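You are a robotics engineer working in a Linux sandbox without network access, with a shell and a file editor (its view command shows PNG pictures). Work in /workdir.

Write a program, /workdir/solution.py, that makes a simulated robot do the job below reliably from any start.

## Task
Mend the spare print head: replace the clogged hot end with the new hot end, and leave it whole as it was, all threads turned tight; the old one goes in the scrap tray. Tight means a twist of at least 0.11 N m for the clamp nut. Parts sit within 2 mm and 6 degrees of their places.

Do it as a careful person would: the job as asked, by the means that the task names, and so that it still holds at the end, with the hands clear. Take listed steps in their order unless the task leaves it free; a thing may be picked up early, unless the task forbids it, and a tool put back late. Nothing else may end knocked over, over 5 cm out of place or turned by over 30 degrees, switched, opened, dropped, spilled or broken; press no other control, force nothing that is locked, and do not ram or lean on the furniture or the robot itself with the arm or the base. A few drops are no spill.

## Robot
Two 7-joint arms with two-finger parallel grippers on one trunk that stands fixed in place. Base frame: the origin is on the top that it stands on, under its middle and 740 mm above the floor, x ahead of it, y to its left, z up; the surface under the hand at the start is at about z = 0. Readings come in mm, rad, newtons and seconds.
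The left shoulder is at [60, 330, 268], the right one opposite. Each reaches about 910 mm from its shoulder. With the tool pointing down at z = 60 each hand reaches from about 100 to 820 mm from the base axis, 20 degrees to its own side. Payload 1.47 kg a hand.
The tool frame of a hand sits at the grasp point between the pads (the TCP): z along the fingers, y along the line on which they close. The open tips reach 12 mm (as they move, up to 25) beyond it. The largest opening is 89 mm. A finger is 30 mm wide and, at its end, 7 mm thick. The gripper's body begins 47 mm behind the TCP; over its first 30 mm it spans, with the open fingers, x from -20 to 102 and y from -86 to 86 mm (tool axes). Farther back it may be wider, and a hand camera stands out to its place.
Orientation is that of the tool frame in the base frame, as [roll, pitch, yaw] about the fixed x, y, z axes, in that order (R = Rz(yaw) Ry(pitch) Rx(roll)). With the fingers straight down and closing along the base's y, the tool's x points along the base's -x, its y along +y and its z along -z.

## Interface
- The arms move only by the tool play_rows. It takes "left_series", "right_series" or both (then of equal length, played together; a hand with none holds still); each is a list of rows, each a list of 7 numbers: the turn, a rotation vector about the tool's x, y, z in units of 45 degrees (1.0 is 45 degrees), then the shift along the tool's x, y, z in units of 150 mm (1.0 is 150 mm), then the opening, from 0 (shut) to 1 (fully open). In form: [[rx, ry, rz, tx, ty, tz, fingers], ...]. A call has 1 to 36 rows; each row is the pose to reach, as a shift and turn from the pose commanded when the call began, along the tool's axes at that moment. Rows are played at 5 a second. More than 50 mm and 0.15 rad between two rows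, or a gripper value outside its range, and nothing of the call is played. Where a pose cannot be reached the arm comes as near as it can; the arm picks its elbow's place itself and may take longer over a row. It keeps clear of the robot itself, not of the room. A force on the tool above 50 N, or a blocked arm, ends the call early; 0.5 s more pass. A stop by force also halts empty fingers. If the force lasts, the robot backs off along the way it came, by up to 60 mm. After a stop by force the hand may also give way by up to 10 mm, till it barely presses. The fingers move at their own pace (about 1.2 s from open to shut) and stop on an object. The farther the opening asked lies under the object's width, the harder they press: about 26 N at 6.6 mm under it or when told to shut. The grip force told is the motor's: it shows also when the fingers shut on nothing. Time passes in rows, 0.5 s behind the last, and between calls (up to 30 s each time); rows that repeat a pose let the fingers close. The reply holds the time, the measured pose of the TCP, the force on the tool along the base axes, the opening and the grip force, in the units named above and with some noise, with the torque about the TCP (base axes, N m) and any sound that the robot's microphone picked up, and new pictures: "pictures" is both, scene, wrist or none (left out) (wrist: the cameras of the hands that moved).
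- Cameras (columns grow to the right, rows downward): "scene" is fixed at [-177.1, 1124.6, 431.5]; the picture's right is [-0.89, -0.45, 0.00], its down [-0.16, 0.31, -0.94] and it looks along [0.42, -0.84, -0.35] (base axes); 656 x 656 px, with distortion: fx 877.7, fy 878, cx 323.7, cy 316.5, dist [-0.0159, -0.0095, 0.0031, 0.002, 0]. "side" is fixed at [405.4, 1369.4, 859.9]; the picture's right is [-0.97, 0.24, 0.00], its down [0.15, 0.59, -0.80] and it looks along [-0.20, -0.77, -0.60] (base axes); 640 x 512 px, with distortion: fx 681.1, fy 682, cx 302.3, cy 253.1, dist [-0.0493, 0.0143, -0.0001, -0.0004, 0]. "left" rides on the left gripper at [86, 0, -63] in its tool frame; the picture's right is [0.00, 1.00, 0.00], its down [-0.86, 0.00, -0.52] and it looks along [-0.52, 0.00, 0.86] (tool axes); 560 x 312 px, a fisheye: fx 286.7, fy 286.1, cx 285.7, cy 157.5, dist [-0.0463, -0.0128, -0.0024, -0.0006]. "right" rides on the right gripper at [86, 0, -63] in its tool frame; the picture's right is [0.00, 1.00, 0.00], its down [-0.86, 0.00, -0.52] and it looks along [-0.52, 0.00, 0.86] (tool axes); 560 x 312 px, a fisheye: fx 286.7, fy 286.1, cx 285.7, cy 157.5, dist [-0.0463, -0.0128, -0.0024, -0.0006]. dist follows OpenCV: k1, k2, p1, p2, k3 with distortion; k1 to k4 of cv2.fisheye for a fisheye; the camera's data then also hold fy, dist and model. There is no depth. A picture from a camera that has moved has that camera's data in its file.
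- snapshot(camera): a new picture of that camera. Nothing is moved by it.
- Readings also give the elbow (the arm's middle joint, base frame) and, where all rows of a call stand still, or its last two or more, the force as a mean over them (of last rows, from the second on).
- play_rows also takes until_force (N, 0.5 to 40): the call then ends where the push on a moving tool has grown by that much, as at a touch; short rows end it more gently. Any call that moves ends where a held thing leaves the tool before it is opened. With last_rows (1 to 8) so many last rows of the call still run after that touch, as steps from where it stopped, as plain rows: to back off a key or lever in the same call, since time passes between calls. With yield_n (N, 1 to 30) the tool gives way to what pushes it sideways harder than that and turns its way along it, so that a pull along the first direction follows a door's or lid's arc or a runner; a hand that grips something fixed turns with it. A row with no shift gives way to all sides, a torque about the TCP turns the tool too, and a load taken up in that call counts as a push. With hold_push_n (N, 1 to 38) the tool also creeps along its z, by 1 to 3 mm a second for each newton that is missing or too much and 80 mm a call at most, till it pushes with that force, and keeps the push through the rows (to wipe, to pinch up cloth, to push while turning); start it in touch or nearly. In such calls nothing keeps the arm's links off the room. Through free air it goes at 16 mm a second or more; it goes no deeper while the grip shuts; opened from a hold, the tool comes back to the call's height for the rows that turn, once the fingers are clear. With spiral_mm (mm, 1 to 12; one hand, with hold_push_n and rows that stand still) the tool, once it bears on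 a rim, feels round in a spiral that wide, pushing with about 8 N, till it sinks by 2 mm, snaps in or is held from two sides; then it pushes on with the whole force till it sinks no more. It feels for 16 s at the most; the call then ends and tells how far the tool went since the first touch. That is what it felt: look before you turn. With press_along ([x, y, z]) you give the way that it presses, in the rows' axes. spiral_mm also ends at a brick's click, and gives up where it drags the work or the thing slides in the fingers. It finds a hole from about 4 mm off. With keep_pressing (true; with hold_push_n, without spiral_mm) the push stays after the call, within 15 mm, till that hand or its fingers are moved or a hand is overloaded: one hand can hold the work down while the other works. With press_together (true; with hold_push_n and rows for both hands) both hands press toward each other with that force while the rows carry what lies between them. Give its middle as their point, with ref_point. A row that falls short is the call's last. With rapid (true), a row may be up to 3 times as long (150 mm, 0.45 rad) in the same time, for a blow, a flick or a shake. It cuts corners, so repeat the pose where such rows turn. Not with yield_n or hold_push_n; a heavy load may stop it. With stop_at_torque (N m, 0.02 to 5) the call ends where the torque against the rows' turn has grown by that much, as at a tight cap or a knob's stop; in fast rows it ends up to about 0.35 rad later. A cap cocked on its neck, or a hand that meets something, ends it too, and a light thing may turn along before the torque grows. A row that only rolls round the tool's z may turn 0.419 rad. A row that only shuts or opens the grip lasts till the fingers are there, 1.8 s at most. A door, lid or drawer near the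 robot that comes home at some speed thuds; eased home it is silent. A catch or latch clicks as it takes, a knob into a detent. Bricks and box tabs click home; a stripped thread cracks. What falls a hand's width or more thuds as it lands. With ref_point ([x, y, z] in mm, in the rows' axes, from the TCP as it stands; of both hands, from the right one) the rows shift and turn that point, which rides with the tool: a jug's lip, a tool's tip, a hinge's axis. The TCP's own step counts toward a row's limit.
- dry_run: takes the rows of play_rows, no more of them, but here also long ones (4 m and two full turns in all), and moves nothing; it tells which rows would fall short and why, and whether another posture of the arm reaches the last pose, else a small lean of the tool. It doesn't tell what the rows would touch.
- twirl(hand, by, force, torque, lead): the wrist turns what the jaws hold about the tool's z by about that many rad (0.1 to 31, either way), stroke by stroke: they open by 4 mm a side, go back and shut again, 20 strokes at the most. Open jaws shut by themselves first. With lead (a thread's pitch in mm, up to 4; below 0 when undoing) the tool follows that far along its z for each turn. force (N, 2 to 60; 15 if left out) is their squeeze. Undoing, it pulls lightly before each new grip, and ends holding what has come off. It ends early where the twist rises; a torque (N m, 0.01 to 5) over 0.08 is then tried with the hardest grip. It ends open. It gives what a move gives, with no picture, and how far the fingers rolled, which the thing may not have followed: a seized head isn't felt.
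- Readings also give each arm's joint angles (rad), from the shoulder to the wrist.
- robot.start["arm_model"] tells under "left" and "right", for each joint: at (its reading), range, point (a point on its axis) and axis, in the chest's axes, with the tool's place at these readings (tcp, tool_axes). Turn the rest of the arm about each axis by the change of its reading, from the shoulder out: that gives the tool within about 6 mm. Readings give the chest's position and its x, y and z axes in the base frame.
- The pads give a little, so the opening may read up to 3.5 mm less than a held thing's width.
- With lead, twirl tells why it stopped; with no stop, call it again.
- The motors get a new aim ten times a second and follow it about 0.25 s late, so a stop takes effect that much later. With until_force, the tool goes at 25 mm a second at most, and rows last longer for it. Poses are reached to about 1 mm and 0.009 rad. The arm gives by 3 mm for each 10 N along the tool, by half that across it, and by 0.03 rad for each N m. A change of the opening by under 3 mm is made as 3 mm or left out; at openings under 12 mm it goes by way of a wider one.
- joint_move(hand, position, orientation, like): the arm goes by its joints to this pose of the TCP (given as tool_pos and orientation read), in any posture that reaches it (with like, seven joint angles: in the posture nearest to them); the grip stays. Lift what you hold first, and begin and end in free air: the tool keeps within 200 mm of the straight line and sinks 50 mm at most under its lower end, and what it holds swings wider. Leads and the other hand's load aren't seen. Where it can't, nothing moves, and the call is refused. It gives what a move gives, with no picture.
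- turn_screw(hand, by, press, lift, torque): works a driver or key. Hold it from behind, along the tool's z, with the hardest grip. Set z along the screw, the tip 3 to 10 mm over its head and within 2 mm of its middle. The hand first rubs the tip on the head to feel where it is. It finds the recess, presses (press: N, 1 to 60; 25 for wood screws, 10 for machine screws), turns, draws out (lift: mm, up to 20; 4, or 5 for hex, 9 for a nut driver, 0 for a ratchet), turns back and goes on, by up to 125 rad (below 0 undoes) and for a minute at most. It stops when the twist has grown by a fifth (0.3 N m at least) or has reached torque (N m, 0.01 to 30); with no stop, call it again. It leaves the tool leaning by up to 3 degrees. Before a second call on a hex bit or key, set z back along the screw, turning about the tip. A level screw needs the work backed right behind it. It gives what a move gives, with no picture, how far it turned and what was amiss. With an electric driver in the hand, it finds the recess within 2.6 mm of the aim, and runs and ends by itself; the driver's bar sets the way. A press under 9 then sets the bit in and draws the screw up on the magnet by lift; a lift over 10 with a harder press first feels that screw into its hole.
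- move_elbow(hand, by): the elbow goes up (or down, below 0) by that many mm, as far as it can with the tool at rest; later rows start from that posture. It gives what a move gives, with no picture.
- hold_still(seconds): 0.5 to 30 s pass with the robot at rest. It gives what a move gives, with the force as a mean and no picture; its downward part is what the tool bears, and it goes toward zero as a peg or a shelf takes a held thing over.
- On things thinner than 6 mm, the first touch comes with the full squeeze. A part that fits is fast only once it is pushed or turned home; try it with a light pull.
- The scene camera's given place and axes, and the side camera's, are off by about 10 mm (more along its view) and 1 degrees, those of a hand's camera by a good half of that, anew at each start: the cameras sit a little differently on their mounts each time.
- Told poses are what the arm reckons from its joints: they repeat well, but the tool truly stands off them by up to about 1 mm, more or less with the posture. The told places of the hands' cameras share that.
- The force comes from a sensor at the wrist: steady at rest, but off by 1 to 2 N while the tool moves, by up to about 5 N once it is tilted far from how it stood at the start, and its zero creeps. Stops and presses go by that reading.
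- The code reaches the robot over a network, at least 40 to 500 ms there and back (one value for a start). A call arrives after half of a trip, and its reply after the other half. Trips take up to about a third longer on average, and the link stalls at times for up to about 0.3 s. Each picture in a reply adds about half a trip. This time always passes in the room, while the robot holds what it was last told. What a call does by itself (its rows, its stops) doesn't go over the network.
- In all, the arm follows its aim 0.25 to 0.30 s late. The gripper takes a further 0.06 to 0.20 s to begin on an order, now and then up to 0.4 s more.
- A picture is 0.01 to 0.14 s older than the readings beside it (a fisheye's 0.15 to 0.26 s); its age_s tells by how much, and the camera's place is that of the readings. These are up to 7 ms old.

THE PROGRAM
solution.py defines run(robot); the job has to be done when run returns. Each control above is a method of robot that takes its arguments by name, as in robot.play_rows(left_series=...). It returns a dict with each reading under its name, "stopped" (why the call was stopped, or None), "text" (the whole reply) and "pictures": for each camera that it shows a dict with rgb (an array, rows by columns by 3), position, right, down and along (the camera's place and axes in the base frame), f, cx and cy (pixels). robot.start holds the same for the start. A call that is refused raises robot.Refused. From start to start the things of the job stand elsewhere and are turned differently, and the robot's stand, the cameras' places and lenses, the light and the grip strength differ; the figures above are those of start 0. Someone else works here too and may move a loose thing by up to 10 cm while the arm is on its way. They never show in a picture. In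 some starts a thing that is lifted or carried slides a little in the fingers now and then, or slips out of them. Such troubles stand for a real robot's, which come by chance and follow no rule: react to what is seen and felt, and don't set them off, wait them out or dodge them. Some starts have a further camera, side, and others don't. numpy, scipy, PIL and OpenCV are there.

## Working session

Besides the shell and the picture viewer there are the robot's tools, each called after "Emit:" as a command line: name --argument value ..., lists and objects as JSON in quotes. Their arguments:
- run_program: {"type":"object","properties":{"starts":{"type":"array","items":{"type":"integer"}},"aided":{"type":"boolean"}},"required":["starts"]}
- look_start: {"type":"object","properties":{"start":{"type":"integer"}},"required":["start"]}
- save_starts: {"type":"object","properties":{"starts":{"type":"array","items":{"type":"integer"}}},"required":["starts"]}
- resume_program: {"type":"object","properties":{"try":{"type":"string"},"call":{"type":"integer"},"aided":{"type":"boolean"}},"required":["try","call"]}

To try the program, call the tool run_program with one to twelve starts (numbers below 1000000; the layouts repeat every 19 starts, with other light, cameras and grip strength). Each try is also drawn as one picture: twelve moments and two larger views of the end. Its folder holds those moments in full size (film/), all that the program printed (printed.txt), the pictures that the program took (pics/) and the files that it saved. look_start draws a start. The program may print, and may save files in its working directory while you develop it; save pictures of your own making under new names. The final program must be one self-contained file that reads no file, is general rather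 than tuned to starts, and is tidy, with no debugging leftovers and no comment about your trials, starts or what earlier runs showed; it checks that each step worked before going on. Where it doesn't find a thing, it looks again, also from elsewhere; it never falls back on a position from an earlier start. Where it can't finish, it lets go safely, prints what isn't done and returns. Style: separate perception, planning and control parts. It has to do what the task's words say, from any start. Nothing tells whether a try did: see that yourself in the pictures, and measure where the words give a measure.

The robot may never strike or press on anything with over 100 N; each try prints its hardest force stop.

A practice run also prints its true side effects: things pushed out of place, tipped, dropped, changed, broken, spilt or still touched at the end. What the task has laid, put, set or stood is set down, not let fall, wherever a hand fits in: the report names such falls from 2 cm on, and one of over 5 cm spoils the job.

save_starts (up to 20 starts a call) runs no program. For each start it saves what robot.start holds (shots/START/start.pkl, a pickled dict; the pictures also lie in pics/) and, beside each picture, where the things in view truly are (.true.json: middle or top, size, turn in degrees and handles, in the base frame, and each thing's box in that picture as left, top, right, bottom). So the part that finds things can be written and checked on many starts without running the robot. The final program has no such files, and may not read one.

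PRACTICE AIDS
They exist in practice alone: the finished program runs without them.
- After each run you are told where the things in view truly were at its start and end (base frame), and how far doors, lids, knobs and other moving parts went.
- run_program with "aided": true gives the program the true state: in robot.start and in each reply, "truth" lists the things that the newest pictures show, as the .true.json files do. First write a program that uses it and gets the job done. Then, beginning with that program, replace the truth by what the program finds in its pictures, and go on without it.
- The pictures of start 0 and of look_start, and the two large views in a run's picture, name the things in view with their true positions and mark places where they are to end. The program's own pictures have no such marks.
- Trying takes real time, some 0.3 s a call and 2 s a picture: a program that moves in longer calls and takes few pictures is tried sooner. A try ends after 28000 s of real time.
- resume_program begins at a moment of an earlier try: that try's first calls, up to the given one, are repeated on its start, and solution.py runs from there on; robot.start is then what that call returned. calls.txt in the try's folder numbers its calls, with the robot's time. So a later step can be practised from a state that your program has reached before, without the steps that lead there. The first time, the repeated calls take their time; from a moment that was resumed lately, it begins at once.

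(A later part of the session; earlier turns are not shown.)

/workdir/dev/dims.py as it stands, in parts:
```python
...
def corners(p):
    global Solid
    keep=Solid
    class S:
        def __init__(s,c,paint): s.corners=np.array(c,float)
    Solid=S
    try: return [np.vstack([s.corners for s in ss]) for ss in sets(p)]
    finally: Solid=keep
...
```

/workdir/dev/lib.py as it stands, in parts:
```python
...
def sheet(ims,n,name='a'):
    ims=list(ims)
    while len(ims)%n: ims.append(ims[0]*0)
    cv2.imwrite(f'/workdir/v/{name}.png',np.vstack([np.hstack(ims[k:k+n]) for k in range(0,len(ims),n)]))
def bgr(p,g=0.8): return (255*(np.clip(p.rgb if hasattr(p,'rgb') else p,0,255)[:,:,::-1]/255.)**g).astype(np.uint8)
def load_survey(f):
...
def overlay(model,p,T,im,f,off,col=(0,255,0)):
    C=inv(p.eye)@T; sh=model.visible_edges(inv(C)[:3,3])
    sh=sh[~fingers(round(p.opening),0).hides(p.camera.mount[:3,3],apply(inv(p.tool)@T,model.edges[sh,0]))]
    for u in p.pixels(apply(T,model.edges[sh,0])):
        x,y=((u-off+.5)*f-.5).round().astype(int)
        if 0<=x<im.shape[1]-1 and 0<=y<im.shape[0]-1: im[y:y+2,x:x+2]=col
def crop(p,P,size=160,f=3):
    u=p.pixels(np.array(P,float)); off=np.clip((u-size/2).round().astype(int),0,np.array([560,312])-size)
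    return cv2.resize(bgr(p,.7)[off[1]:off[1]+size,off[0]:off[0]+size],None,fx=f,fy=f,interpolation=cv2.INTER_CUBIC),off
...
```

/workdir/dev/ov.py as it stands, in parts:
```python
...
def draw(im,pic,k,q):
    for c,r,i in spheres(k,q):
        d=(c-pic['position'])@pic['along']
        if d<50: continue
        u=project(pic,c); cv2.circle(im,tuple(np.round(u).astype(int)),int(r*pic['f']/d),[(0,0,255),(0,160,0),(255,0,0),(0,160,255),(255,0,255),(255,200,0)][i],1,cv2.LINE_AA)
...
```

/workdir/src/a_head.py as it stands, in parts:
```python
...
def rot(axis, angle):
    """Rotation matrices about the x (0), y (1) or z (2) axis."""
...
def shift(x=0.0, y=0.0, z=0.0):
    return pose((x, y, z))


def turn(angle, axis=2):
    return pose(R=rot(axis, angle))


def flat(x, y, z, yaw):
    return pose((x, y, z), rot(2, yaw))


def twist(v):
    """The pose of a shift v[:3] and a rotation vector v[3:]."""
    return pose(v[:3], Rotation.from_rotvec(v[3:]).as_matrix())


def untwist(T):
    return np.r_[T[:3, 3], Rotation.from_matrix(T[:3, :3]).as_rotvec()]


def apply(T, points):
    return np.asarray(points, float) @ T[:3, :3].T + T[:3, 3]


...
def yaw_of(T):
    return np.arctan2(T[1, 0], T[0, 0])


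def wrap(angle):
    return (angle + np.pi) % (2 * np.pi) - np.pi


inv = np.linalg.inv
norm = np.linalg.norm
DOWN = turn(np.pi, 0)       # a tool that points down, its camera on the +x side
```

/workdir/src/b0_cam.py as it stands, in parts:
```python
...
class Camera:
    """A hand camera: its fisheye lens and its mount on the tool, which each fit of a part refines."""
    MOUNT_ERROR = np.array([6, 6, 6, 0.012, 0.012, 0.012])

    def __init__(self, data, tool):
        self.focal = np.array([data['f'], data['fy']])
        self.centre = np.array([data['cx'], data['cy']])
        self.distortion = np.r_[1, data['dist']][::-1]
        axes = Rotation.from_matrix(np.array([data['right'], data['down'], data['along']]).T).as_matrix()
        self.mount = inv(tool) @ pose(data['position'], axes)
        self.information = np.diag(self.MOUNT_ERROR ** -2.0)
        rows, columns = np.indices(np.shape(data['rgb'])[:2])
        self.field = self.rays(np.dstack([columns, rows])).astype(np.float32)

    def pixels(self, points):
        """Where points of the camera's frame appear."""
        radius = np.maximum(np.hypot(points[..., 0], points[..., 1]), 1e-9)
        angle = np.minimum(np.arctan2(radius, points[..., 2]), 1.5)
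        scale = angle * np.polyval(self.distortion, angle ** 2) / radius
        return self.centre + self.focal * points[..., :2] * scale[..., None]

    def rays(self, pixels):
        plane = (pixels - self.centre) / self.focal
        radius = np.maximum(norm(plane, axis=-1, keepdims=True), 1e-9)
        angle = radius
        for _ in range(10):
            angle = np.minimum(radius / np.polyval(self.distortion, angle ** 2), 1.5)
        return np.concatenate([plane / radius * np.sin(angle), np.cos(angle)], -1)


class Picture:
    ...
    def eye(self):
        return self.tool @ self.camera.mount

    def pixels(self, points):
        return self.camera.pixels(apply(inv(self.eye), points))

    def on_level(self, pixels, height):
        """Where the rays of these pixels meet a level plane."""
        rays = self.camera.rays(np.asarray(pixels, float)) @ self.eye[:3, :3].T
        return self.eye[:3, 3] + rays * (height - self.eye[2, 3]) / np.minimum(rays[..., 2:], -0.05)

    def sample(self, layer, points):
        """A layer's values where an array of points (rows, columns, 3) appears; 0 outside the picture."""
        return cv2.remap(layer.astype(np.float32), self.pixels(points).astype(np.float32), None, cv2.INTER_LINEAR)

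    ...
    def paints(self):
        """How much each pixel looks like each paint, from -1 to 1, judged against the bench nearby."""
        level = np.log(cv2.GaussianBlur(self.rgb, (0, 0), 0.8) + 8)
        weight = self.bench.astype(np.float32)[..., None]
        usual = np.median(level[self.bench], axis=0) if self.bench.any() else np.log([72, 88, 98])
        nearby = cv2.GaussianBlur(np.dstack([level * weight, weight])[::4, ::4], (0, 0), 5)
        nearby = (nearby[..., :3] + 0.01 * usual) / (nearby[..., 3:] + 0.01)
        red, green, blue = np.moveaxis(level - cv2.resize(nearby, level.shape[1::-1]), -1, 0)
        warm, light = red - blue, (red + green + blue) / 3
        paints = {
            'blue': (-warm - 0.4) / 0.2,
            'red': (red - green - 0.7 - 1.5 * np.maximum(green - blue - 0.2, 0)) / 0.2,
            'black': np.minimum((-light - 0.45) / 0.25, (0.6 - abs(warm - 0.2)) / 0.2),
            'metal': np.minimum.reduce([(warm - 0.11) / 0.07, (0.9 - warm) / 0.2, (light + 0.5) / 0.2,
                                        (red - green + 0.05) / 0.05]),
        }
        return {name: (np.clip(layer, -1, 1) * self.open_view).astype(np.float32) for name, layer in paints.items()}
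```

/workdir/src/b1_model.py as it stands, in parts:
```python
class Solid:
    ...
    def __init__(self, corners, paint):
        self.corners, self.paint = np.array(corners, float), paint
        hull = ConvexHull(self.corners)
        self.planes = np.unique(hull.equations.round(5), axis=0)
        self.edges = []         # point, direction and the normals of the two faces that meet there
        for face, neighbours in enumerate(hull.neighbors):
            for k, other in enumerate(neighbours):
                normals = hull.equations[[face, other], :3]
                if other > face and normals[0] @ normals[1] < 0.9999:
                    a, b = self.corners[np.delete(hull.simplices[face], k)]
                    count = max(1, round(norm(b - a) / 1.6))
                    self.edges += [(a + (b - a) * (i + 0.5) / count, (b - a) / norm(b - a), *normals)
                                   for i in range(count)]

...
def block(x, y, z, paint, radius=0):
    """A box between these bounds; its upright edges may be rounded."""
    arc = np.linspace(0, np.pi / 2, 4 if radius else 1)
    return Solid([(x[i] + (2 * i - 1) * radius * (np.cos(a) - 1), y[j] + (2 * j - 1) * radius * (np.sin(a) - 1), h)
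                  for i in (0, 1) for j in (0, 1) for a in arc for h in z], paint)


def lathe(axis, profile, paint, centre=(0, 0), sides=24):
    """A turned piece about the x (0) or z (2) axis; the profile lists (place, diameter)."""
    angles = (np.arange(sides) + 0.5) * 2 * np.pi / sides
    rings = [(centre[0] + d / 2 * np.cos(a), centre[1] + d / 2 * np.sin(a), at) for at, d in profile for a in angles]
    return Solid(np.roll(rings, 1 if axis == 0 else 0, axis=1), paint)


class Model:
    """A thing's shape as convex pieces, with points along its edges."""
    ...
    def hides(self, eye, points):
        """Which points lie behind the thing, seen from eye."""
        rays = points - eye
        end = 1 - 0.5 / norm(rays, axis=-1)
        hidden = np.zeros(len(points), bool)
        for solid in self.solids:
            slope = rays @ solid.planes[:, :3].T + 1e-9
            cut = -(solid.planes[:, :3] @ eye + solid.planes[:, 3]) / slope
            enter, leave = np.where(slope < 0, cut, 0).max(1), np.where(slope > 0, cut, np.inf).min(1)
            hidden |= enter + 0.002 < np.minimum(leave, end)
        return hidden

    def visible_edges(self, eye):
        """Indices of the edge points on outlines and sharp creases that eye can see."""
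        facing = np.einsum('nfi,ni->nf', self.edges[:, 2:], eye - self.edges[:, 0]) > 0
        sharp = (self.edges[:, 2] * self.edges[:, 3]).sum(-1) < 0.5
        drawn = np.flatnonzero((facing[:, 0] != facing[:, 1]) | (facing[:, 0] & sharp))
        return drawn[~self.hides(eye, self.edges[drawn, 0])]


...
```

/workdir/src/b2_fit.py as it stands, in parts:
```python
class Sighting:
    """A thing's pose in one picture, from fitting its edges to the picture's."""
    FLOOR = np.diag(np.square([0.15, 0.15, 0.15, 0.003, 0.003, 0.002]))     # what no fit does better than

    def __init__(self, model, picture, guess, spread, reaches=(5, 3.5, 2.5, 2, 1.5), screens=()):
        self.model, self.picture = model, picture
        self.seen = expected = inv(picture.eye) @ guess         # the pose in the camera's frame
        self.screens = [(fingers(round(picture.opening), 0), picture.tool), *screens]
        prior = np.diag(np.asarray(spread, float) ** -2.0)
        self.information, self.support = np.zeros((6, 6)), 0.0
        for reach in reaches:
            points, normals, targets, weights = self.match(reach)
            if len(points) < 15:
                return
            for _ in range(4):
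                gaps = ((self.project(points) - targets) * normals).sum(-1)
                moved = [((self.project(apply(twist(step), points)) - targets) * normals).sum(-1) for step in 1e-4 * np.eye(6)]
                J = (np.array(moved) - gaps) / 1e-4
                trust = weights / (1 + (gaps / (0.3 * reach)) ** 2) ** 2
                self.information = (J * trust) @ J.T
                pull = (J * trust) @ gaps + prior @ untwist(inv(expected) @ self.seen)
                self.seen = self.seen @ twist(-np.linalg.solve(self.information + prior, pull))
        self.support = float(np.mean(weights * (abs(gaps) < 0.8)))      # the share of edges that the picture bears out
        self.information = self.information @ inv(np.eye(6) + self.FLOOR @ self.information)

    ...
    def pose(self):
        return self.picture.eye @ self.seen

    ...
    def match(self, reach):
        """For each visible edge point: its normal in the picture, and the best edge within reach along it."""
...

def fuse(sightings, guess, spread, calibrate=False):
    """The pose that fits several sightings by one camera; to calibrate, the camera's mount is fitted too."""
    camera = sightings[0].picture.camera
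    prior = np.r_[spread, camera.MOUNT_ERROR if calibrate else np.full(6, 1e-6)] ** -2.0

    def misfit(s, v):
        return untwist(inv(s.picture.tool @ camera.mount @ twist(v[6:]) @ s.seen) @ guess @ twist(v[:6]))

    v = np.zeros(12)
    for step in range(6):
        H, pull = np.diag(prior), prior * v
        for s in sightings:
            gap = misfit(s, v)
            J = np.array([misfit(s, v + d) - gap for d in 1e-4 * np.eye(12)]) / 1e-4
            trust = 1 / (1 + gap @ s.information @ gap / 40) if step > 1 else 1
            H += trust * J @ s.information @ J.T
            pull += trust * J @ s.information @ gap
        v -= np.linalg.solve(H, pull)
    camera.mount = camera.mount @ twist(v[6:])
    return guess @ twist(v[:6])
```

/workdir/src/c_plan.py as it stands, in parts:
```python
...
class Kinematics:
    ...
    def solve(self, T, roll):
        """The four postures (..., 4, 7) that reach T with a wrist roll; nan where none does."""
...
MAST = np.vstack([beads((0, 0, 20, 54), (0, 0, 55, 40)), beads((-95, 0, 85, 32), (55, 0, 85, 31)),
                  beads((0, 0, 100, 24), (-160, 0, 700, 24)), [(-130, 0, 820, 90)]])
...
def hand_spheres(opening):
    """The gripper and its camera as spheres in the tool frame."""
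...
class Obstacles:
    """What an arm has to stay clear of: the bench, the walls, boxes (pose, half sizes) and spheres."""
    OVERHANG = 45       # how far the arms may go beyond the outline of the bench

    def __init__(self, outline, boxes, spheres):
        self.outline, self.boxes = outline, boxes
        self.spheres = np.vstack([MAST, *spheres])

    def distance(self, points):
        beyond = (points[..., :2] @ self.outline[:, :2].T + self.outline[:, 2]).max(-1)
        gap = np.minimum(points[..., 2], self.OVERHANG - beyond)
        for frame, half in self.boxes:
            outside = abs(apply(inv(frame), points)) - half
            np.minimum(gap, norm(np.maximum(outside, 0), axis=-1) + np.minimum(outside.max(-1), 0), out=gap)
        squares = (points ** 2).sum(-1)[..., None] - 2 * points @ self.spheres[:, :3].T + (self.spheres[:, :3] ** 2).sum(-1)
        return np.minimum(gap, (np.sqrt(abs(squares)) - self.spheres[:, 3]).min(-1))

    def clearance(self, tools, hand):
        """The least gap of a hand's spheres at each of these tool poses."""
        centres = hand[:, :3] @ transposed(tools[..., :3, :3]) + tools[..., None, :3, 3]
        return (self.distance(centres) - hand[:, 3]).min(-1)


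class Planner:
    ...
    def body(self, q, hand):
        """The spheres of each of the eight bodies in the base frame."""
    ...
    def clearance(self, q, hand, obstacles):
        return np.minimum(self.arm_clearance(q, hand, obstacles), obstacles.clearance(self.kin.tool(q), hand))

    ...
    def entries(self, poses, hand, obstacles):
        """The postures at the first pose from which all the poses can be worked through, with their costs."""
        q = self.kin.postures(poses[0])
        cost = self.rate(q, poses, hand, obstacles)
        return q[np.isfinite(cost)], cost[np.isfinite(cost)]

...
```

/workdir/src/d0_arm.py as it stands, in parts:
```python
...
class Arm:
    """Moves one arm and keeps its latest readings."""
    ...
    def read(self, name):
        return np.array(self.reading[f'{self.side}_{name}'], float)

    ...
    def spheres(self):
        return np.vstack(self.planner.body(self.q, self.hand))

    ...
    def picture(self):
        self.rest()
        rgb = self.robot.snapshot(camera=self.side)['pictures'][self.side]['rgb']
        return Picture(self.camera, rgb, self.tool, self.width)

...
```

View /workdir/v/a.png

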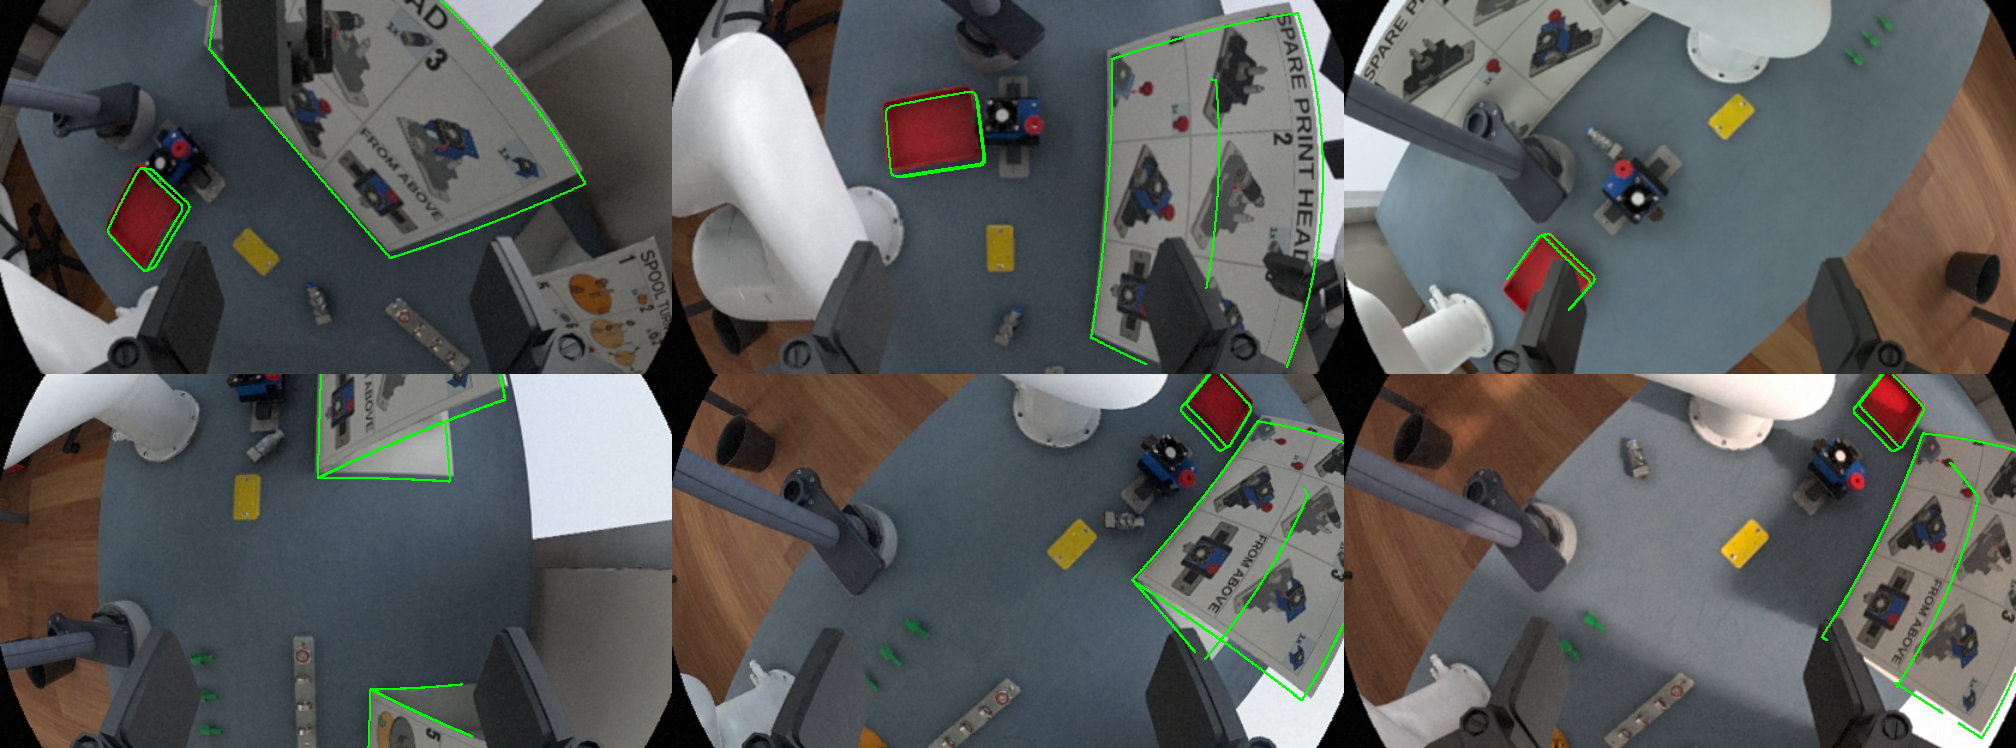

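```bash
cd /workdir; python3 - <<'E'
s=open('src/b1_model.py').read()
s=s.replace("""        end = 1 - 0.5 / norm(rays, axis=-1)
""","""        millimetre = 1 / norm(rays, axis=-1)
""").replace("hidden |= enter + 0.002 < np.minimum(leave, end)","hidden |= enter + 0.25 * millimetre < np.minimum(leave, 1 - 0.5 * millimetre)")
s=s.replace("""                    count = max(1, round(norm(b - a) / 1.6))""","""                    count = int(np.clip(round(norm(b - a) / 1.6), 1, 50))""")
s=s.replace('''    def visible_edges(self, eye):''','''    def draw(self, picture, at):
        """The thing as a picture would show it: the corner of a window, and each paint's pixels in it."""
        outlines = [picture.pixels(apply(at, solid.corners)) for solid in self.solids]
        corner = np.vstack(outlines).min(0).astype(int) - 6
        canvas = np.zeros((np.vstack(outlines).max(0).astype(int) + 8 - corner)[::-1], np.uint8)
        paints = sorted({solid.paint for solid in self.solids})
        tops = [apply(at, solid.corners)[:, 2].max() for solid in self.solids]
        for i in np.argsort(tops):
            outline = cv2.convexHull(((outlines[i] - corner) * 16).astype(np.int32))
            cv2.fillConvexPoly(canvas, outline, 1 + paints.index(self.solids[i].paint), shift=4)
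        return corner, {paint: canvas == 1 + k for k, paint in enumerate(paints)}

    def visible_edges(self, eye):''')
open('src/b1_model.py','w').write(s)
s=open('src/b0_cam.py').read()
s=s.replace("        self.information = np.diag(self.MOUNT_ERROR ** -2.0)\n","        self.calibrated = False\n").replace("its mount on the tool, which each fit of a part refines.","its mount on the tool, which is calibrated on the print head.")
s=s.replace("(red - green - 0.7 - 1.5","(red - green - 0.55 - 1.5")
open('src/b0_cam.py','w').write(s)
s=open('src/b2_fit.py').read()
s=s.replace("self.information = self.information @ inv(np.eye(6) + self.FLOOR @ self.information)","self.information = blurred(self.information, self.FLOOR)")
s=s.replace("FLOOR = np.diag(np.square([0.15, 0.15, 0.15, 0.003, 0.003, 0.002]))     #","FLOOR = (0.15, 0.15, 0.15, 0.003, 0.003, 0.002)     #")
s=s.replace('class Sighting:','''def blurred(information, spread):
    """What is left of the information about a pose when a further error comes on top."""
    return information @ inv(np.eye(6) + np.diag(np.square(spread)) @ information)


class Sighting:''')
s=s[:s.index("def fuse(")]+'''def fuse(sightings, guess, spread, calibrate=None):
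    """The pose that fits several sightings. The mount of the camera to calibrate is fitted too."""
    prior = np.r_[spread, Camera.MOUNT_ERROR if calibrate else np.full(6, 1e-6)] ** -2.0

    def misfit(s, v):
        return untwist(inv(s.picture.eye @ twist(v[6:]) @ s.seen) @ guess @ twist(v[:6]))

    v = np.zeros(12)
    for step in range(6):
        H, pull = np.diag(prior), prior * v
        for s in sightings:
            gap = misfit(s, v)
            J = np.array([misfit(s, v + d) - gap for d in 1e-4 * np.eye(12)]) / 1e-4
            sure = s.information if calibrate or s.picture.camera.calibrated else blurred(s.information, Camera.MOUNT_ERROR)
            trust = 1 / (1 + gap @ sure @ gap / 40) if step > 1 else 1
            H += trust * J @ sure @ J.T
            pull += trust * J @ sure @ gap
        v -= np.linalg.solve(H, pull)
    if calibrate:
        calibrate.mount = calibrate.mount @ twist(v[6:])
    return guess @ twist(v[:6])


'''
open('src/b2_fit.py','w').write(s)
E
cat > src/b3_map.py <<'E'
class BenchMap:
    """What a set of pictures shows of the bench top, on a grid."""
    CELL = 4.0
    CORNER = np.array([-500.0, -950.0])

    def __init__(self, robot_spheres):
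        rows, columns = np.indices((350, 475))
        self.cells = np.dstack([self.CORNER[0] + self.CELL * rows, self.CORNER[1] + self.CELL * columns, 0 * rows])
        self.bare = np.zeros(rows.shape, bool)
        self.pictures = []
        compass = np.array([(np.cos(a), np.sin(a)) for a in np.arange(8) * np.pi / 4])
        self.robot = (robot_spheres[:, None, :2] + robot_spheres[:, None, 3:] * compass).reshape(-1, 2)

    def add(self, picture):
        self.pictures.append(picture)
        near = norm(self.cells[..., :2] - picture.eye[:2, 3], axis=-1) < 1.5 * picture.eye[2, 3]
        self.bare |= near & (picture.sample(picture.bench, self.cells) > 0.9)

    def top(self):
        """Points of the bench top, without stray patches."""
        labels, _ = ndimage.label(ndimage.binary_opening(self.bare, iterations=3))
        area = np.bincount(labels.ravel())
        area[0] = 0
        return self.cells[area[labels] * self.CELL ** 2 > 12000][:, :2]

    def outline(self):
        """Half planes (nx, ny, offset) round the bench and the robot as it stood: a room has no wall in there."""
        return ConvexHull(np.vstack([self.robot, self.top()])).equations

    def leaflets(self):
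        """The poses of the standing leaflets: paper where their faces are, and the bench seen past all their edges."""
        cells, heights = self.cells[::2, ::2], (0, 60, 120, 180, 240)
        clear, paper = [], []
        for height in heights:
            points = cells + (0, 0, height)
            clear.append(np.max([p.sample(p.bench, points) for p in self.pictures], axis=0))
            views = np.sum([p.sample(p.open_view, points) for p in self.pictures], axis=0)
            paper.append(np.sum([p.sample(p.paints['metal'], points) for p in self.pictures], axis=0) / (views + 0.5))
        offsets = np.dstack(np.indices((81, 81)) - 40) * 2 * self.CELL
        yaws, scores = np.arange(90) * np.pi / 45, []
        for yaw in yaws:
            depth, along = np.moveaxis(offsets @ rot(2, yaw)[:2, :2], -1, 0)
            score = 0
            for height, passed, white in zip(heights, clear, paper):
                front = height * np.tan(np.radians(30))
                beyond = np.maximum(np.maximum(front - depth, depth - (front + 14 if height else 190)), abs(along) - 210)
                inside, round_it = beyond < 0, (beyond > 4) & (beyond < 28)
                score += cv2.filter2D(passed, -1, (round_it - 2.0 * inside) / 400, borderType=cv2.BORDER_CONSTANT)
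                score += cv2.filter2D(white, -1, 0.4 * inside / inside.sum(), borderType=cv2.BORDER_CONSTANT)
            scores.append(score)
        scores, found = np.array(scores), []
        for _ in range(4):
            k, i, j = np.unravel_index(scores.argmax(), scores.shape)
            found.append((scores.max(), flat(*cells[i, j], yaws[k])))
            scores[:, norm(cells - apply(found[-1][1], (80, 0, 0)), axis=-1) < 260] = -9
        return found


E
cat > dev/t12.py <<'E'
exec(open('lib.py').read())
for f in sorted(glob.glob('/workdir/runs/*/survey.pkl'))[2:]:
    b,arms,truth,D=load_survey(f); t0=time.time()
    F=b.leaflets()
    print(f[-22:-11],round(time.time()-t0,1),[(round(float(s),2),*np.round(apply(T,(96.5,0,0))[:2]).tolist(),round(np.degrees(yaw_of(T))-90)) for s,T in F],[(t['centre'][:2],t['yaw']) for t in truth if t['name']=='leaflet'])
E
cd dev; python3 t12.py; python3 - <<'E'
import json,glob
for n in range(19):
    L={}
    for f in glob.glob(f'/workdir/shots/{n}/pics/*.true.json')+glob.glob(f'/workdir/shots/{n+19}/pics/*.true.json'):
        d=json.load(open(f))
        for t in (d if isinstance(d,list) else d['things']):
            if t['name'] in('leaflet','new hot end','scrap tray'): L[(t['name'][:3],tuple(int(v) for v in t['centre'][:2]))]=int(t['yaw'])
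    print(n,sorted((k[0],*k[1],v) for k,v in L.items()))
E
```

```text
014_start30 2.3 [(2.8, 396.0, 443.0, -266), (2.36, 468.0, -286.0, -90), (2.01, 724.0, 378.0, 90), (1.88, 724.0, 130.0, 90)] [([479.0, -280.0], -90.0), ([403.0, 442.0], -90.0)]
014_start31 2.2 [(2.51, 438.0, 422.0, -258), (2.46, 476.0, -277.0, -94), (1.9, 591.0, -406.0, -2), (1.69, 716.0, -54.0, 90)] [([479.0, -280.0], -90.0), ([441.0, 419.0], -79.0)]
0 [('lea', 479, -280, -90), ('lea', 497, 333, -93), ('new', 319, 323, 154), ('scr', 230, 570, -87)]
1 [('lea', 448, 431, -101), ('lea', 479, -280, -90), ('new', 196, 146, 154), ('scr', 230, 570, -87)]
2 [('lea', 353, -9, -46), ('lea', 749, -425, -45), ('new', 362, -245, 88)]
3 [('lea', 479, -280, -90), ('lea', 491, 418, -92), ('new', 305, 193, -97), ('scr', 230, 570, -87)]
4 [('lea', 413, 430, -85), ('lea', 479, -280, -90), ('new', 235, 264, 48), ('scr', 230, 570, -87)]
5 [('lea', 494, 332, -94), ('new', 133, 208, -176), ('scr', 230, 470, -87)]
6 [('lea', 340, 17, -49), ('new', 307, -278, 18), ('scr', 35, -155, 53)]
7 [('new', 40, 95, 95)]
8 [('lea', 507, 354, -88), ('new', 332, 197, -133), ('scr', 230, 470, -87)]
9 [('lea', 453, 274, -75), ('new', 117, 197, 85), ('scr', 230, 370, -87)]
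10 [('lea', 505, 291, -89), ('new', 338, 214, 96), ('scr', 133, 184, -102)]
11 [('lea', 403, 442, -90), ('lea', 479, -280, -90), ('new', 238, 272, -47), ('scr', 230, 570, -87)]
12 [('lea', 441, 419, -79), ('lea', 479, -280, -90), ('new', 18, 179, 64), ('scr', 230, 570, -87)]
13 [('lea', 467, 298, -81), ('new', 274, 343, 47), ('scr', 230, 470, -87)]
14 [('lea', 447, 289, -76), ('new', 141, 140, -3), ('scr', 230, 470, -87)]
15 [('new', 237, 64, -5)]
16 [('lea', 479, -330, -90), ('lea', 500, 389, -92), ('new', 286, 204, -33), ('scr', 230, 520, -87)]
17 [('lea', 453, 266, -74), ('new', 157, 155, -115), ('scr', 230, 470, -87)]
18 [('new', 220, 137, -67), ('scr', 120, -120, 93)]
```

```bash
cd /workdir; python3 - <<'E'
s=open('src/b3_map.py').read()
s=s[:s.index("    def leaflets(")]+'''    def leaflets(self):
        """The poses of the standing leaflets: paper inside their foot and sides, and the bench seen past them."""
        heights = np.arange(0, 211, 30)
        clear, paper = np.zeros((2, len(heights)) + self.bare.shape, np.float32)
        for picture, (k, height) in itertools.product(self.pictures, enumerate(heights)):
            bench, metal = np.moveaxis(picture.sample(np.dstack([picture.bench, picture.paints['metal']]),
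                                                      self.cells + (0, 0, height)), -1, 0)
            clear[k], paper[k] = np.maximum(clear[k], bench), paper[k] + metal
        clear, solid = (ndimage.gaussian_filter(layer, (0, 1, 1)) for layer in (clear, (1 - clear) * (paper > 0)))
        depths, levels = heights * np.tan(np.radians(30)), np.arange(len(heights))
        foot = np.linspace(-195, 195, 14)

        def score(places):
            def at(layer, level, depth, along):
                c, s = np.cos(places[:, 2:]), np.sin(places[:, 2:])
                i = (places[:, :1] + c * depth - s * along - self.CORNER[0]) / self.CELL
                j = (places[:, 1:2] + s * depth + c * along - self.CORNER[1]) / self.CELL
                return layer[level, np.clip(i + 0.5, 0, layer.shape[1] - 1).astype(int),
                             np.clip(j + 0.5, 0, layer.shape[2] - 1).astype(int)]

            front = (at(clear, 0, -11, foot) * at(solid, 0, 7, foot)).mean(1)
            sides = [(at(clear, levels, depths + 4, 222 * s) * at(solid, levels, depths + 4, 202 * s)).mean(1) for s in (1, -1)]
            gaps = sum(at(clear, k, depth, foot).mean(1) for k, depth in ((0, 20), (0, 90), (0, 170), (3, 60), (6, 112)))
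            return np.sqrt(front * (sides[0] + sides[1])) - gaps

        starts = self.cells[(solid[0] > 0.1) & (ndimage.maximum_filter(clear[0], 25) > 0.5)][::3, :2]
        places = np.vstack([np.c_[starts, np.full(len(starts), yaw)] for yaw in np.arange(120) * np.pi / 60])
        scores, found = np.concatenate([score(part) for part in np.array_split(places, 60)]), []
        steps = np.array(list(itertools.product(np.arange(-10, 11, 2), np.arange(-10, 11, 2), np.arange(-4, 5) * 0.008)))
        while len(places) and scores.max() > 0.15:
            near = places[scores.argmax()] + steps
            weights = np.exp(40 * score(near))
            x, y, yaw = weights @ near / weights.sum()
            found.append((score(near).max(), flat(x, y, 0, yaw)))
            middles = places[:, :2] + 95 * np.c_[np.cos(places[:, 2]), np.sin(places[:, 2])]
            apart = (abs(apply(inv(found[-1][1]), np.c_[middles, 0 * scores])[:, :2] - (95, 0)) > (190, 330)).any(1)
            places, scores = places[apart], scores[apart]
        return found


'''
open('src/b3_map.py','w').write(s)
E
cd dev; sed -i 's/\[2:\]:/:/' t12.py; python3 t12.py
```

```text
014_start25 4.1 [(1.28, 336.0, 18.0, -49), (0.84, 748.0, -351.0, -45), (0.29, 517.0, 212.0, -48), (0.27, 354.0, -874.0, -225), (0.24, 755.0, -27.0, -38), (0.18, 260.0, 482.0, -48), (0.21, -11.0, -497.0, -225), (0.19, -276.0, 359.0, 39)] [([340.0, 17.0], -49.0)]
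014_start26 3.2 [(0.59, -116.0, 725.0, -270), (0.48, -150.0, 146.0, 88), (0.24, 513.0, 355.0, -90), (0.2, 510.0, 807.0, -90)] []
014_start30 3.9 [(1.23, 472.0, -282.0, -90), (0.91, 396.0, 445.0, -90), (0.27, 721.0, 485.0, -87), (0.22, 701.0, -258.0, -96), (0.23, 728.0, 128.0, -96), (0.2, 214.0, -747.0, -179), (0.19, -163.0, -421.0, -270), (0.18, -166.0, -11.0, -270)] [([479.0, -280.0], -90.0), ([403.0, 442.0], -90.0)]
014_start31 3.5 [(1.12, 440.0, 425.0, -79), (1.06, 476.0, -280.0, -90), (0.27, -156.0, -391.0, -268), (0.29, 691.0, 537.0, -91), (0.23, 726.0, 127.0, -92), (0.19, 311.0, -740.0, -180)] [([479.0, -280.0], -90.0), ([441.0, 419.0], -79.0)]
```

```bash
cd /workdir; python3 - <<'E'
s=open('src/b3_map.py').read()
s=s.replace("scores.max() > 0.15","scores.max() > 0.25").replace("""            found.append((score(near).max(), flat(x, y, 0, yaw)))
""","""            if score(near).max() > 0.33:
                found.append(flat(x, y, 0, yaw))
""").replace("inv(found[-1][1])","inv(flat(x, y, 0, yaw))")
open('src/b3_map.py','w').write(s)
E
cat > src/b4_find.py <<'E'
class Kind:
    """A kind of thing: its shape, the ways it can lie, and the paints that it is known by (the first leads)."""

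    def __init__(self, name, model, rests, paints, blot, symmetry=1):
        self.name, self.model, self.rests, self.paints, self.blot = name, model, rests, paints, blot
        self.yaws = np.arange(0, 2 * np.pi / symmetry, np.pi / 12)

    def likeness(self, picture, at, reach=0):
        """How well the paints match, up to 1, at the best place within reach (pixels) of a pose; and that pose."""
        corner, masks = self.model.draw(picture, at)
        size = np.array(masks[next(iter(self.paints))].shape[::-1])
        if size.max() > 700:
            return 0.0, at
        response = np.zeros((2 * reach + 1, 2 * reach + 1), np.float32)
        for paint, weight in self.paints.items():
            inside = masks[paint]
            around = (cv2.dilate(inside.astype(np.uint8), np.ones((9, 9))) > 0) & ~inside
            template = (inside / (inside.sum() + 1) - around / (around.sum() + 1)).astype(np.float32)
            move = np.c_[np.eye(2), reach - corner]
            window = cv2.warpAffine(picture.paints[paint], move, tuple((size + 2 * reach).tolist()))
            response += weight / 2 * cv2.matchTemplate(window, template, cv2.TM_CCORR)
        _, score, _, best = cv2.minMaxLoc(response)
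        middle = apply(at, self.model.corners.mean(0))
        moved = picture.on_level(picture.pixels(middle) + best - reach, middle[2])
        return score, pose(moved - middle) @ at

    def candidates(self, picture, allowed, ways):
        """Scores and poses of what may be this thing, lying in one of its first ways, at points that are allowed."""
        height = apply(self.rests[0], self.model.corners)[:, 2].mean()
        rows, columns = np.indices((300, 300)) - 150
        cell = (picture.eye[2, 3] - height) / 100
        grid = np.dstack([picture.eye[0, 3] + cell * rows, picture.eye[1, 3] + cell * columns, 0 * rows + height])
        paint = picture.sample(np.maximum(picture.paints[next(iter(self.paints))], 0), grid)
        blots = ndimage.gaussian_filter(paint, self.blot / cell) - ndimage.gaussian_filter(paint, 2.5 * self.blot / cell)
        peaks = (blots > 0.12) & (blots == ndimage.maximum_filter(blots, int(4 * self.blot / cell) + 3))
        seeds = grid[peaks][np.argsort(-blots[peaks])]
        found = []
        for seed in seeds[allowed(seeds, picture)][:6]:
            reach = int(35 * picture.camera.focal[0] / norm(seed - picture.eye[:3, 3]))
            for rest in self.rests[:ways]:
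                score, at = max((self.likeness(picture, flat(*seed[:2], 0, yaw) @ rest, reach) for yaw in self.yaws),
                                key=lambda match: match[0])
                found.append(self.refined(picture, at))
        return found

    def refined(self, picture, at):
        """The best match within a few pixels and degrees of a pose."""
        about = pose(apply(at, self.model.corners.mean(0)))
        return max((self.likeness(picture, about @ turn(angle) @ inv(about) @ at, 5) for angle in np.arange(-3, 4) * 0.05),
                   key=lambda match: match[0])


def resting(model, *turns):
    """The poses of a model that lies on the bench, turned in each of these ways."""
    return [shift(z=-apply(T, model.corners)[:, 2].min()) @ T for T in turns]


HEADS = Kind('print head', HEAD, [shift()], {'blue': 0.45, 'red': 0.35, 'black': 0.2}, 12)
TRAYS = Kind('scrap tray', TRAY, [shift()], {'red': 1.0}, 35, symmetry=2)
HOT_ENDS = Kind('hot end', HOT_END, resting(HOT_END, shift()), {'metal': 0.7, 'blue': 0.3}, 9)
SHROUDS = Kind('fan shroud', SHROUD, [shift()], {'blue': 0.7, 'black': 0.3}, 12)
NUTS = Kind('clamp nut', NUT, [shift()], {'red': 1.0}, 7)


E
cat > dev/t13.py <<'E'
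exec(open('lib.py').read())
def tp(t):
    if t['name']=='fan shroud': return flat(*t['centre'][:2],0,np.radians(t['yaw']+90))@shift(2)
    if t['name']=='new hot end': return flat(*t['centre'],np.radians(t['yaw']+90))
    return flat(*t['centre'][:2],0,np.radians(t['yaw']))
for f in sorted(glob.glob('/workdir/runs/*/survey.pkl')):
    b,arms,truth,D=load_survey(f); LF=b.leaflets(); eq=b.outline()
    def allowed(pts,p):
        ok=(pts[:,:2]@eq[:,:2].T+eq[:,2]).max(-1)<0
        for T in LF: ok&=~LEAFLET.hides(apply(inv(T),p.eye[:3,3]),apply(inv(T),pts))
        return ok
    for K,name in((HEADS,'fan shroud'),(TRAYS,'scrap tray'),(HOT_ENDS,'new hot end')):
        t0=time.time(); C=sorted([c for p in b.pictures for c in K.candidates(p,allowed,1)],key=lambda c:-c[0])
        tr=[tp(t) for t in truth if t['name']==name]
        T=tr[0] if tr else C[0][1]
        good=[(round(s,2),round(norm(a[:2,3]-T[:2,3])),round(np.degrees(wrap(yaw_of(a)-yaw_of(T))))) for s,a in C if norm(a[:2,3]-T[:2,3])<30]
        bad=[(round(s,2),*np.round(a[:2,3]).astype(int).tolist()) for s,a in C if norm(a[:2,3]-T[:2,3])>=30]
        print(f[-13:-11],K.name,round(time.time()-t0,1),good[:5],'|',bad[:3])
E
cd dev; python3 t13.py
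```

```text
25 print head 1.3 [(0.72, 11, 0), (0.72, 11, 0), (0.7, 8, 0), (0.67, 8, 0), (0.67, 9, 0)] | []
25 scrap tray 0.5 [(0.9, 11, 1), (0.87, 10, 1), (0.73, 10, 1), (0.31, 11, 82)] | []
25 hot end 3.3 [(0.82, 6, 3), (0.81, 6, 3), (0.76, 13, 3), (0.75, 10, 3), (0.7, 7, 0)] | [(0.5, 144, -94), (0.49, 29, 19), (0.47, 20, -24)]
26 print head 1.1 [(0.73, 7, 0), (0.73, 7, 0), (0.7, 4, 0), (0.65, 9, 0), (0.55, 7, 0)] | []
26 scrap tray 0.5 [(0.93, 6, 0), (0.85, 7, 0), (0.29, 18, -87)] | [(0.19, 154, -138)]
26 hot end 3.2 [(0.66, 3, -2), (0.63, 15, 178), (0.55, 17, -170), (0.42, 11, 175)] | [(0.5, 122, 29), (0.46, 1, 41), (0.46, -1, 41)]
30 print head 1.2 [(0.72, 12, 3), (0.7, 14, 3), (0.69, 5, 0), (0.67, 12, -3), (0.65, 7, 0)] | []
30 scrap tray 0.5 [(0.83, 7, 180), (0.82, 18, 180), (0.77, 11, 180), (0.75, 5, 180), (0.52, 12, 180)] | []
30 hot end 3.5 [(0.69, 8, -1), (0.64, 8, -1), (0.64, 9, -1), (0.61, 9, 2), (0.49, 15, -175)] | [(0.5, 225, 311), (0.48, 219, 414), (0.47, 23, -31)]
31 print head 1.5 [(0.72, 6, 0), (0.7, 7, 0), (0.67, 3, 3), (0.66, 9, -3), (0.65, 13, -3)] | [(0.29, 256, 326)]
31 scrap tray 0.5 [(0.94, 9, 180), (0.9, 11, 180), (0.86, 11, 180), (0.75, 6, 180), (0.53, 7, -177)] | []
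31 hot end 3.6 [(0.46, 14, 2), (0.43, 6, 5), (0.39, 18, -4), (0.29, 19, -13)] | [(0.47, 285, -26), (0.47, 31, -27), (0.46, 288, -23)]
```

```bash
cd /workdir; python3 - <<'E'
s=open('src/c_plan.py').read()
s=s.replace('''    """What an arm has to stay clear of: the bench, the walls, boxes (pose, half sizes) and spheres."""''','''    """What an arm has to stay clear of: a floor level, the walls, boxes (pose, half sizes) and spheres."""''')
s=s.replace("""    def __init__(self, outline, boxes, spheres):
        self.outline, self.boxes = outline, boxes
        self.spheres = np.vstack([MAST, *spheres])""","""    def __init__(self, floor, outline, boxes, spheres):
        self.floor, self.outline, self.boxes = floor, outline, boxes
        self.spheres = np.vstack([MAST, spheres])""").replace("np.minimum(points[..., 2], self.OVERHANG","np.minimum(points[..., 2] - self.floor, self.OVERHANG")
open('src/c_plan.py','w').write(s)
E
cat > dev/feas.py <<'E'
exec(open('lib.py').read())
def truth_of(n):
    L={}
    for f in glob.glob(f'/workdir/shots/{n}/pics/*.true.json')+glob.glob(f'/workdir/shots/{n+19}/pics/*.true.json'):
        d=json.load(open(f))
        for t in (d if isinstance(d,list) else d['things']):
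            if 'centre' in t: L[(t['name'],tuple(t['centre'][:2]))]=t
    return list(L.values())
def between(*P):
    out=[P[0]]
    for a,b in zip(P,P[1:]):
        w=untwist(inv(a)@b); n=int(max(norm(w[:3])/50,norm(w[3:])/.27))+1; out+=[a@twist(w*k/n) for k in range(1,n+1)]
    return out
up=lambda T:shift(z=135-T[2,3])@T
for n in range(19):
    st=pickle.load(open(f'/workdir/shots/{n}/start.pkl','rb'))
    class Rb: start=st
    arms=[Arm(Rb,s) for s in('left','right')]; tr=truth_of(n); g=lambda nm:[t for t in tr if t['name']==nm]
    LF=[flat(*t['centre'][:2],0,np.radians(t['yaw']+90))@shift(-96.5) for t in g('leaflet')]
    if n in(7,15,18): LF=[flat(-150,146,0,np.pi)@shift(-96.5)]
    boxes=[(T@LEAN@shift(33,0,153),np.array([37,214,157])) for T in LF]
    if not g('fan shroud'): print(n,'no head'); continue
    t=g('fan shroud')[0]; H=flat(*t['centre'][:2],0,np.radians(t['yaw']+90))@shift(2)
    t=g('new hot end')[0]; N=flat(*t['centre'],np.radians(t['yaw']+90))
    t=(g('scrap tray') or [dict(centre=(35,-155,0),yaw=53)])[0]; TR=flat(*t['centre'][:2],15,np.radians(t['yaw']))
    out=f'{n:2d}'
    for a,o in(arms,arms[::-1]):
        sp=o.planner.body(o.q,o.hand)[0]; eq=np.array([[1,0,-2000.]])
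        tall=Obstacles(85,eq,boxes,sp); low=Obstacles(-100,eq,boxes,sp)
        def c(P,op):
            P=between(*P); hand=hand_spheres(op); gap=low.clearance(np.array(P),hand).min()
            if gap<3: return 99
            q,k=a.planner.entries(P,hand,tall); return min(k.min()+max(0,20-gap)/5,99) if len(k) else 99
        f=lambda T,op:c([up(T),T],op)
        r=[f(H@shift(-14,0,68)@turn(k*np.pi)@DOWN,60) for k in(0,1)]+[f(H@shift(-20.5,0,62.5)@turn(k*np.pi)@DOWN,36) for k in(0,1)]+[f(N@shift(z=18.5)@turn(k*np.pi)@DOWN,36) for k in(0,1)]
        r+=[min(f(TR@shift(z=18.5)@turn(k*np.pi)@DOWN,36) for k in(0,1))]
        nut=lambda y:H@shift(23,-14,97)@turn(y)@DOWN; span=0
        if min(r[:2])<99:
          for s in(150,120,90,60):
            best=min(c([up(nut(y)),nut(y),nut(y+np.radians(s))],30) for y in np.arange(24)*np.pi/12)
            if best<3: span=s; break
        out+=f' | {a.side[0]} '+' '.join('  - ' if v>50 else f'{v:4.1f}' for v in r)+f' {span:3d}'
    print(out,flush=True)
E
cd dev; echo '        shroud0/1  old0/1   new0/1  tray span'; time python3 feas.py
```

```text
        shroud0/1  old0/1   new0/1  tray span
 0 | l  0.0   -   0.0   -   0.0  0.0  0.0 150 | r   -    -    -    -   0.4  0.0   -    0
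 1 | l  0.0   -   0.0   -   0.0  0.0  0.0 150 | r   -    -    -    -   0.0  0.0   -    0
 2 | l  0.0  0.0  0.0  0.0  0.0  0.0  0.0 150 | r  0.0  0.0  0.0  0.0  0.0  0.0  2.2 150
 3 | l  0.0   -   0.0   -   0.0  0.0  0.0 150 | r   -    -    -    -   0.0  0.0   -    0
 4 | l  0.0   -   0.0   -   0.2  0.0  0.0 150 | r   -    -    -    -   0.0  0.0   -    0
 5 | l  0.0  2.5  0.0  3.0  1.1   -   0.0 150 | r  0.0  0.9  0.0  1.8  0.0   -    -  150
 6 | l  2.7  2.7  2.9  2.9  0.0  0.0  0.0 150 | r  2.7  2.7  2.9  2.9  0.0  0.0  2.2 150
 7 | l  0.0  0.0  0.0  0.0   -    -   0.0 150 | r  0.0  0.0  0.0  0.0   -    -   2.2 150
 8 | l  0.0  2.4  0.0  3.0  0.0  0.0  0.0 150 | r  0.0  0.9  0.0  1.8  0.0  0.0   -  150
 9 | l  0.0  0.0  0.0  0.0  0.6  0.6  0.0 150 | r  0.0  0.0  0.0  0.0  0.0  0.0   -  150
10 | l  0.0  2.5  0.0  3.0  0.0  1.6  0.0 150 | r  0.0  1.0  0.0  1.9  0.0  1.6  0.0 150
11 | l  0.0   -   0.0   -   0.0  0.0  0.0 150 | r   -    -    -    -   0.0  0.0   -    0
12 | l  0.0   -   0.0   -   0.0  0.0  0.0 150 | r   -    -    -    -   0.0  0.0   -    0
13 | l  0.0  2.5  0.0  3.0  0.0  0.0  0.0 150 | r  0.0  0.9  0.0  1.8  0.0  0.0   -  150
14 | l  0.0  2.5  0.0  3.0  0.0  0.0  0.0 150 | r  0.0  1.0  0.0  1.9  0.0  0.0   -  150
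15 | l  0.0  0.0  0.0  0.0  0.0  0.0  0.0 150 | r  0.0  0.0  0.0  0.0  0.0  0.0  2.2 150
16 | l  0.0   -   0.2   -   0.0  0.0  0.0 150 | r  0.0   -   0.0   -   0.0  0.0   -  150
17 | l  0.0  2.5  0.0  3.0  0.0  0.0  0.0 150 | r  0.0  0.9  0.0  1.8  0.0  0.0   -  150
18 | l  0.0  0.0  0.0  0.0  0.0  0.0  0.0 150 | r  0.0  0.0  0.0  0.0  0.0  0.0  0.0 150
real	1m55.842s
user	1m55.087s
sys	0m0.479s
```

```bash
cd /workdir/dev; cat > t14.py <<'E'
exec(open('lib.py').read())
M=Model([block((-110,72),(-28,28),(80,90),'black'),lathe(2,[(0,100),(25,100)],'metal')])
ims=[]
for f,ks in (('014_start25',(2,)),('014_start26',(3,6,7)),('014_start31',(7,)),('014_start30',(7,))):
    b,arms,truth,D=load_survey(f'/workdir/runs/{f}/survey.pkl')
    for k in ks:
        p=b.pictures[k]; im,off=crop(p,(0,0,60),150,3); overlay(M,p,shift(),im,3,off); ims.append(im)
for n in (0,7):
    st=pickle.load(open(f'/workdir/shots/{n}/start.pkl','rb')); d=st['pictures']['scene']
    R=np.array([d['right'],d['down'],d['along']]); pr=lambda P:(lambda c:np.array([d['cx'],d['cy']])+d['f']*c[...,:2]/c[...,2:])((np.array(P,float)-d['position'])@R.T)
    u=pr((0,0,70)); off=np.clip((u-112).astype(int),0,656-225); im=cv2.resize(bgr(np.array(d['rgb'],float))[off[1]:off[1]+225,off[0]:off[0]+225],None,fx=2,fy=2)
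    for v in pr(M.edges[:,0]): cv2.circle(im,tuple(((v-off)*2).astype(int).tolist()),0,(0,255,0))
    ims.append(im)
sheet(ims,4)
E
python3 t14.py
```

```text
(no output)
```

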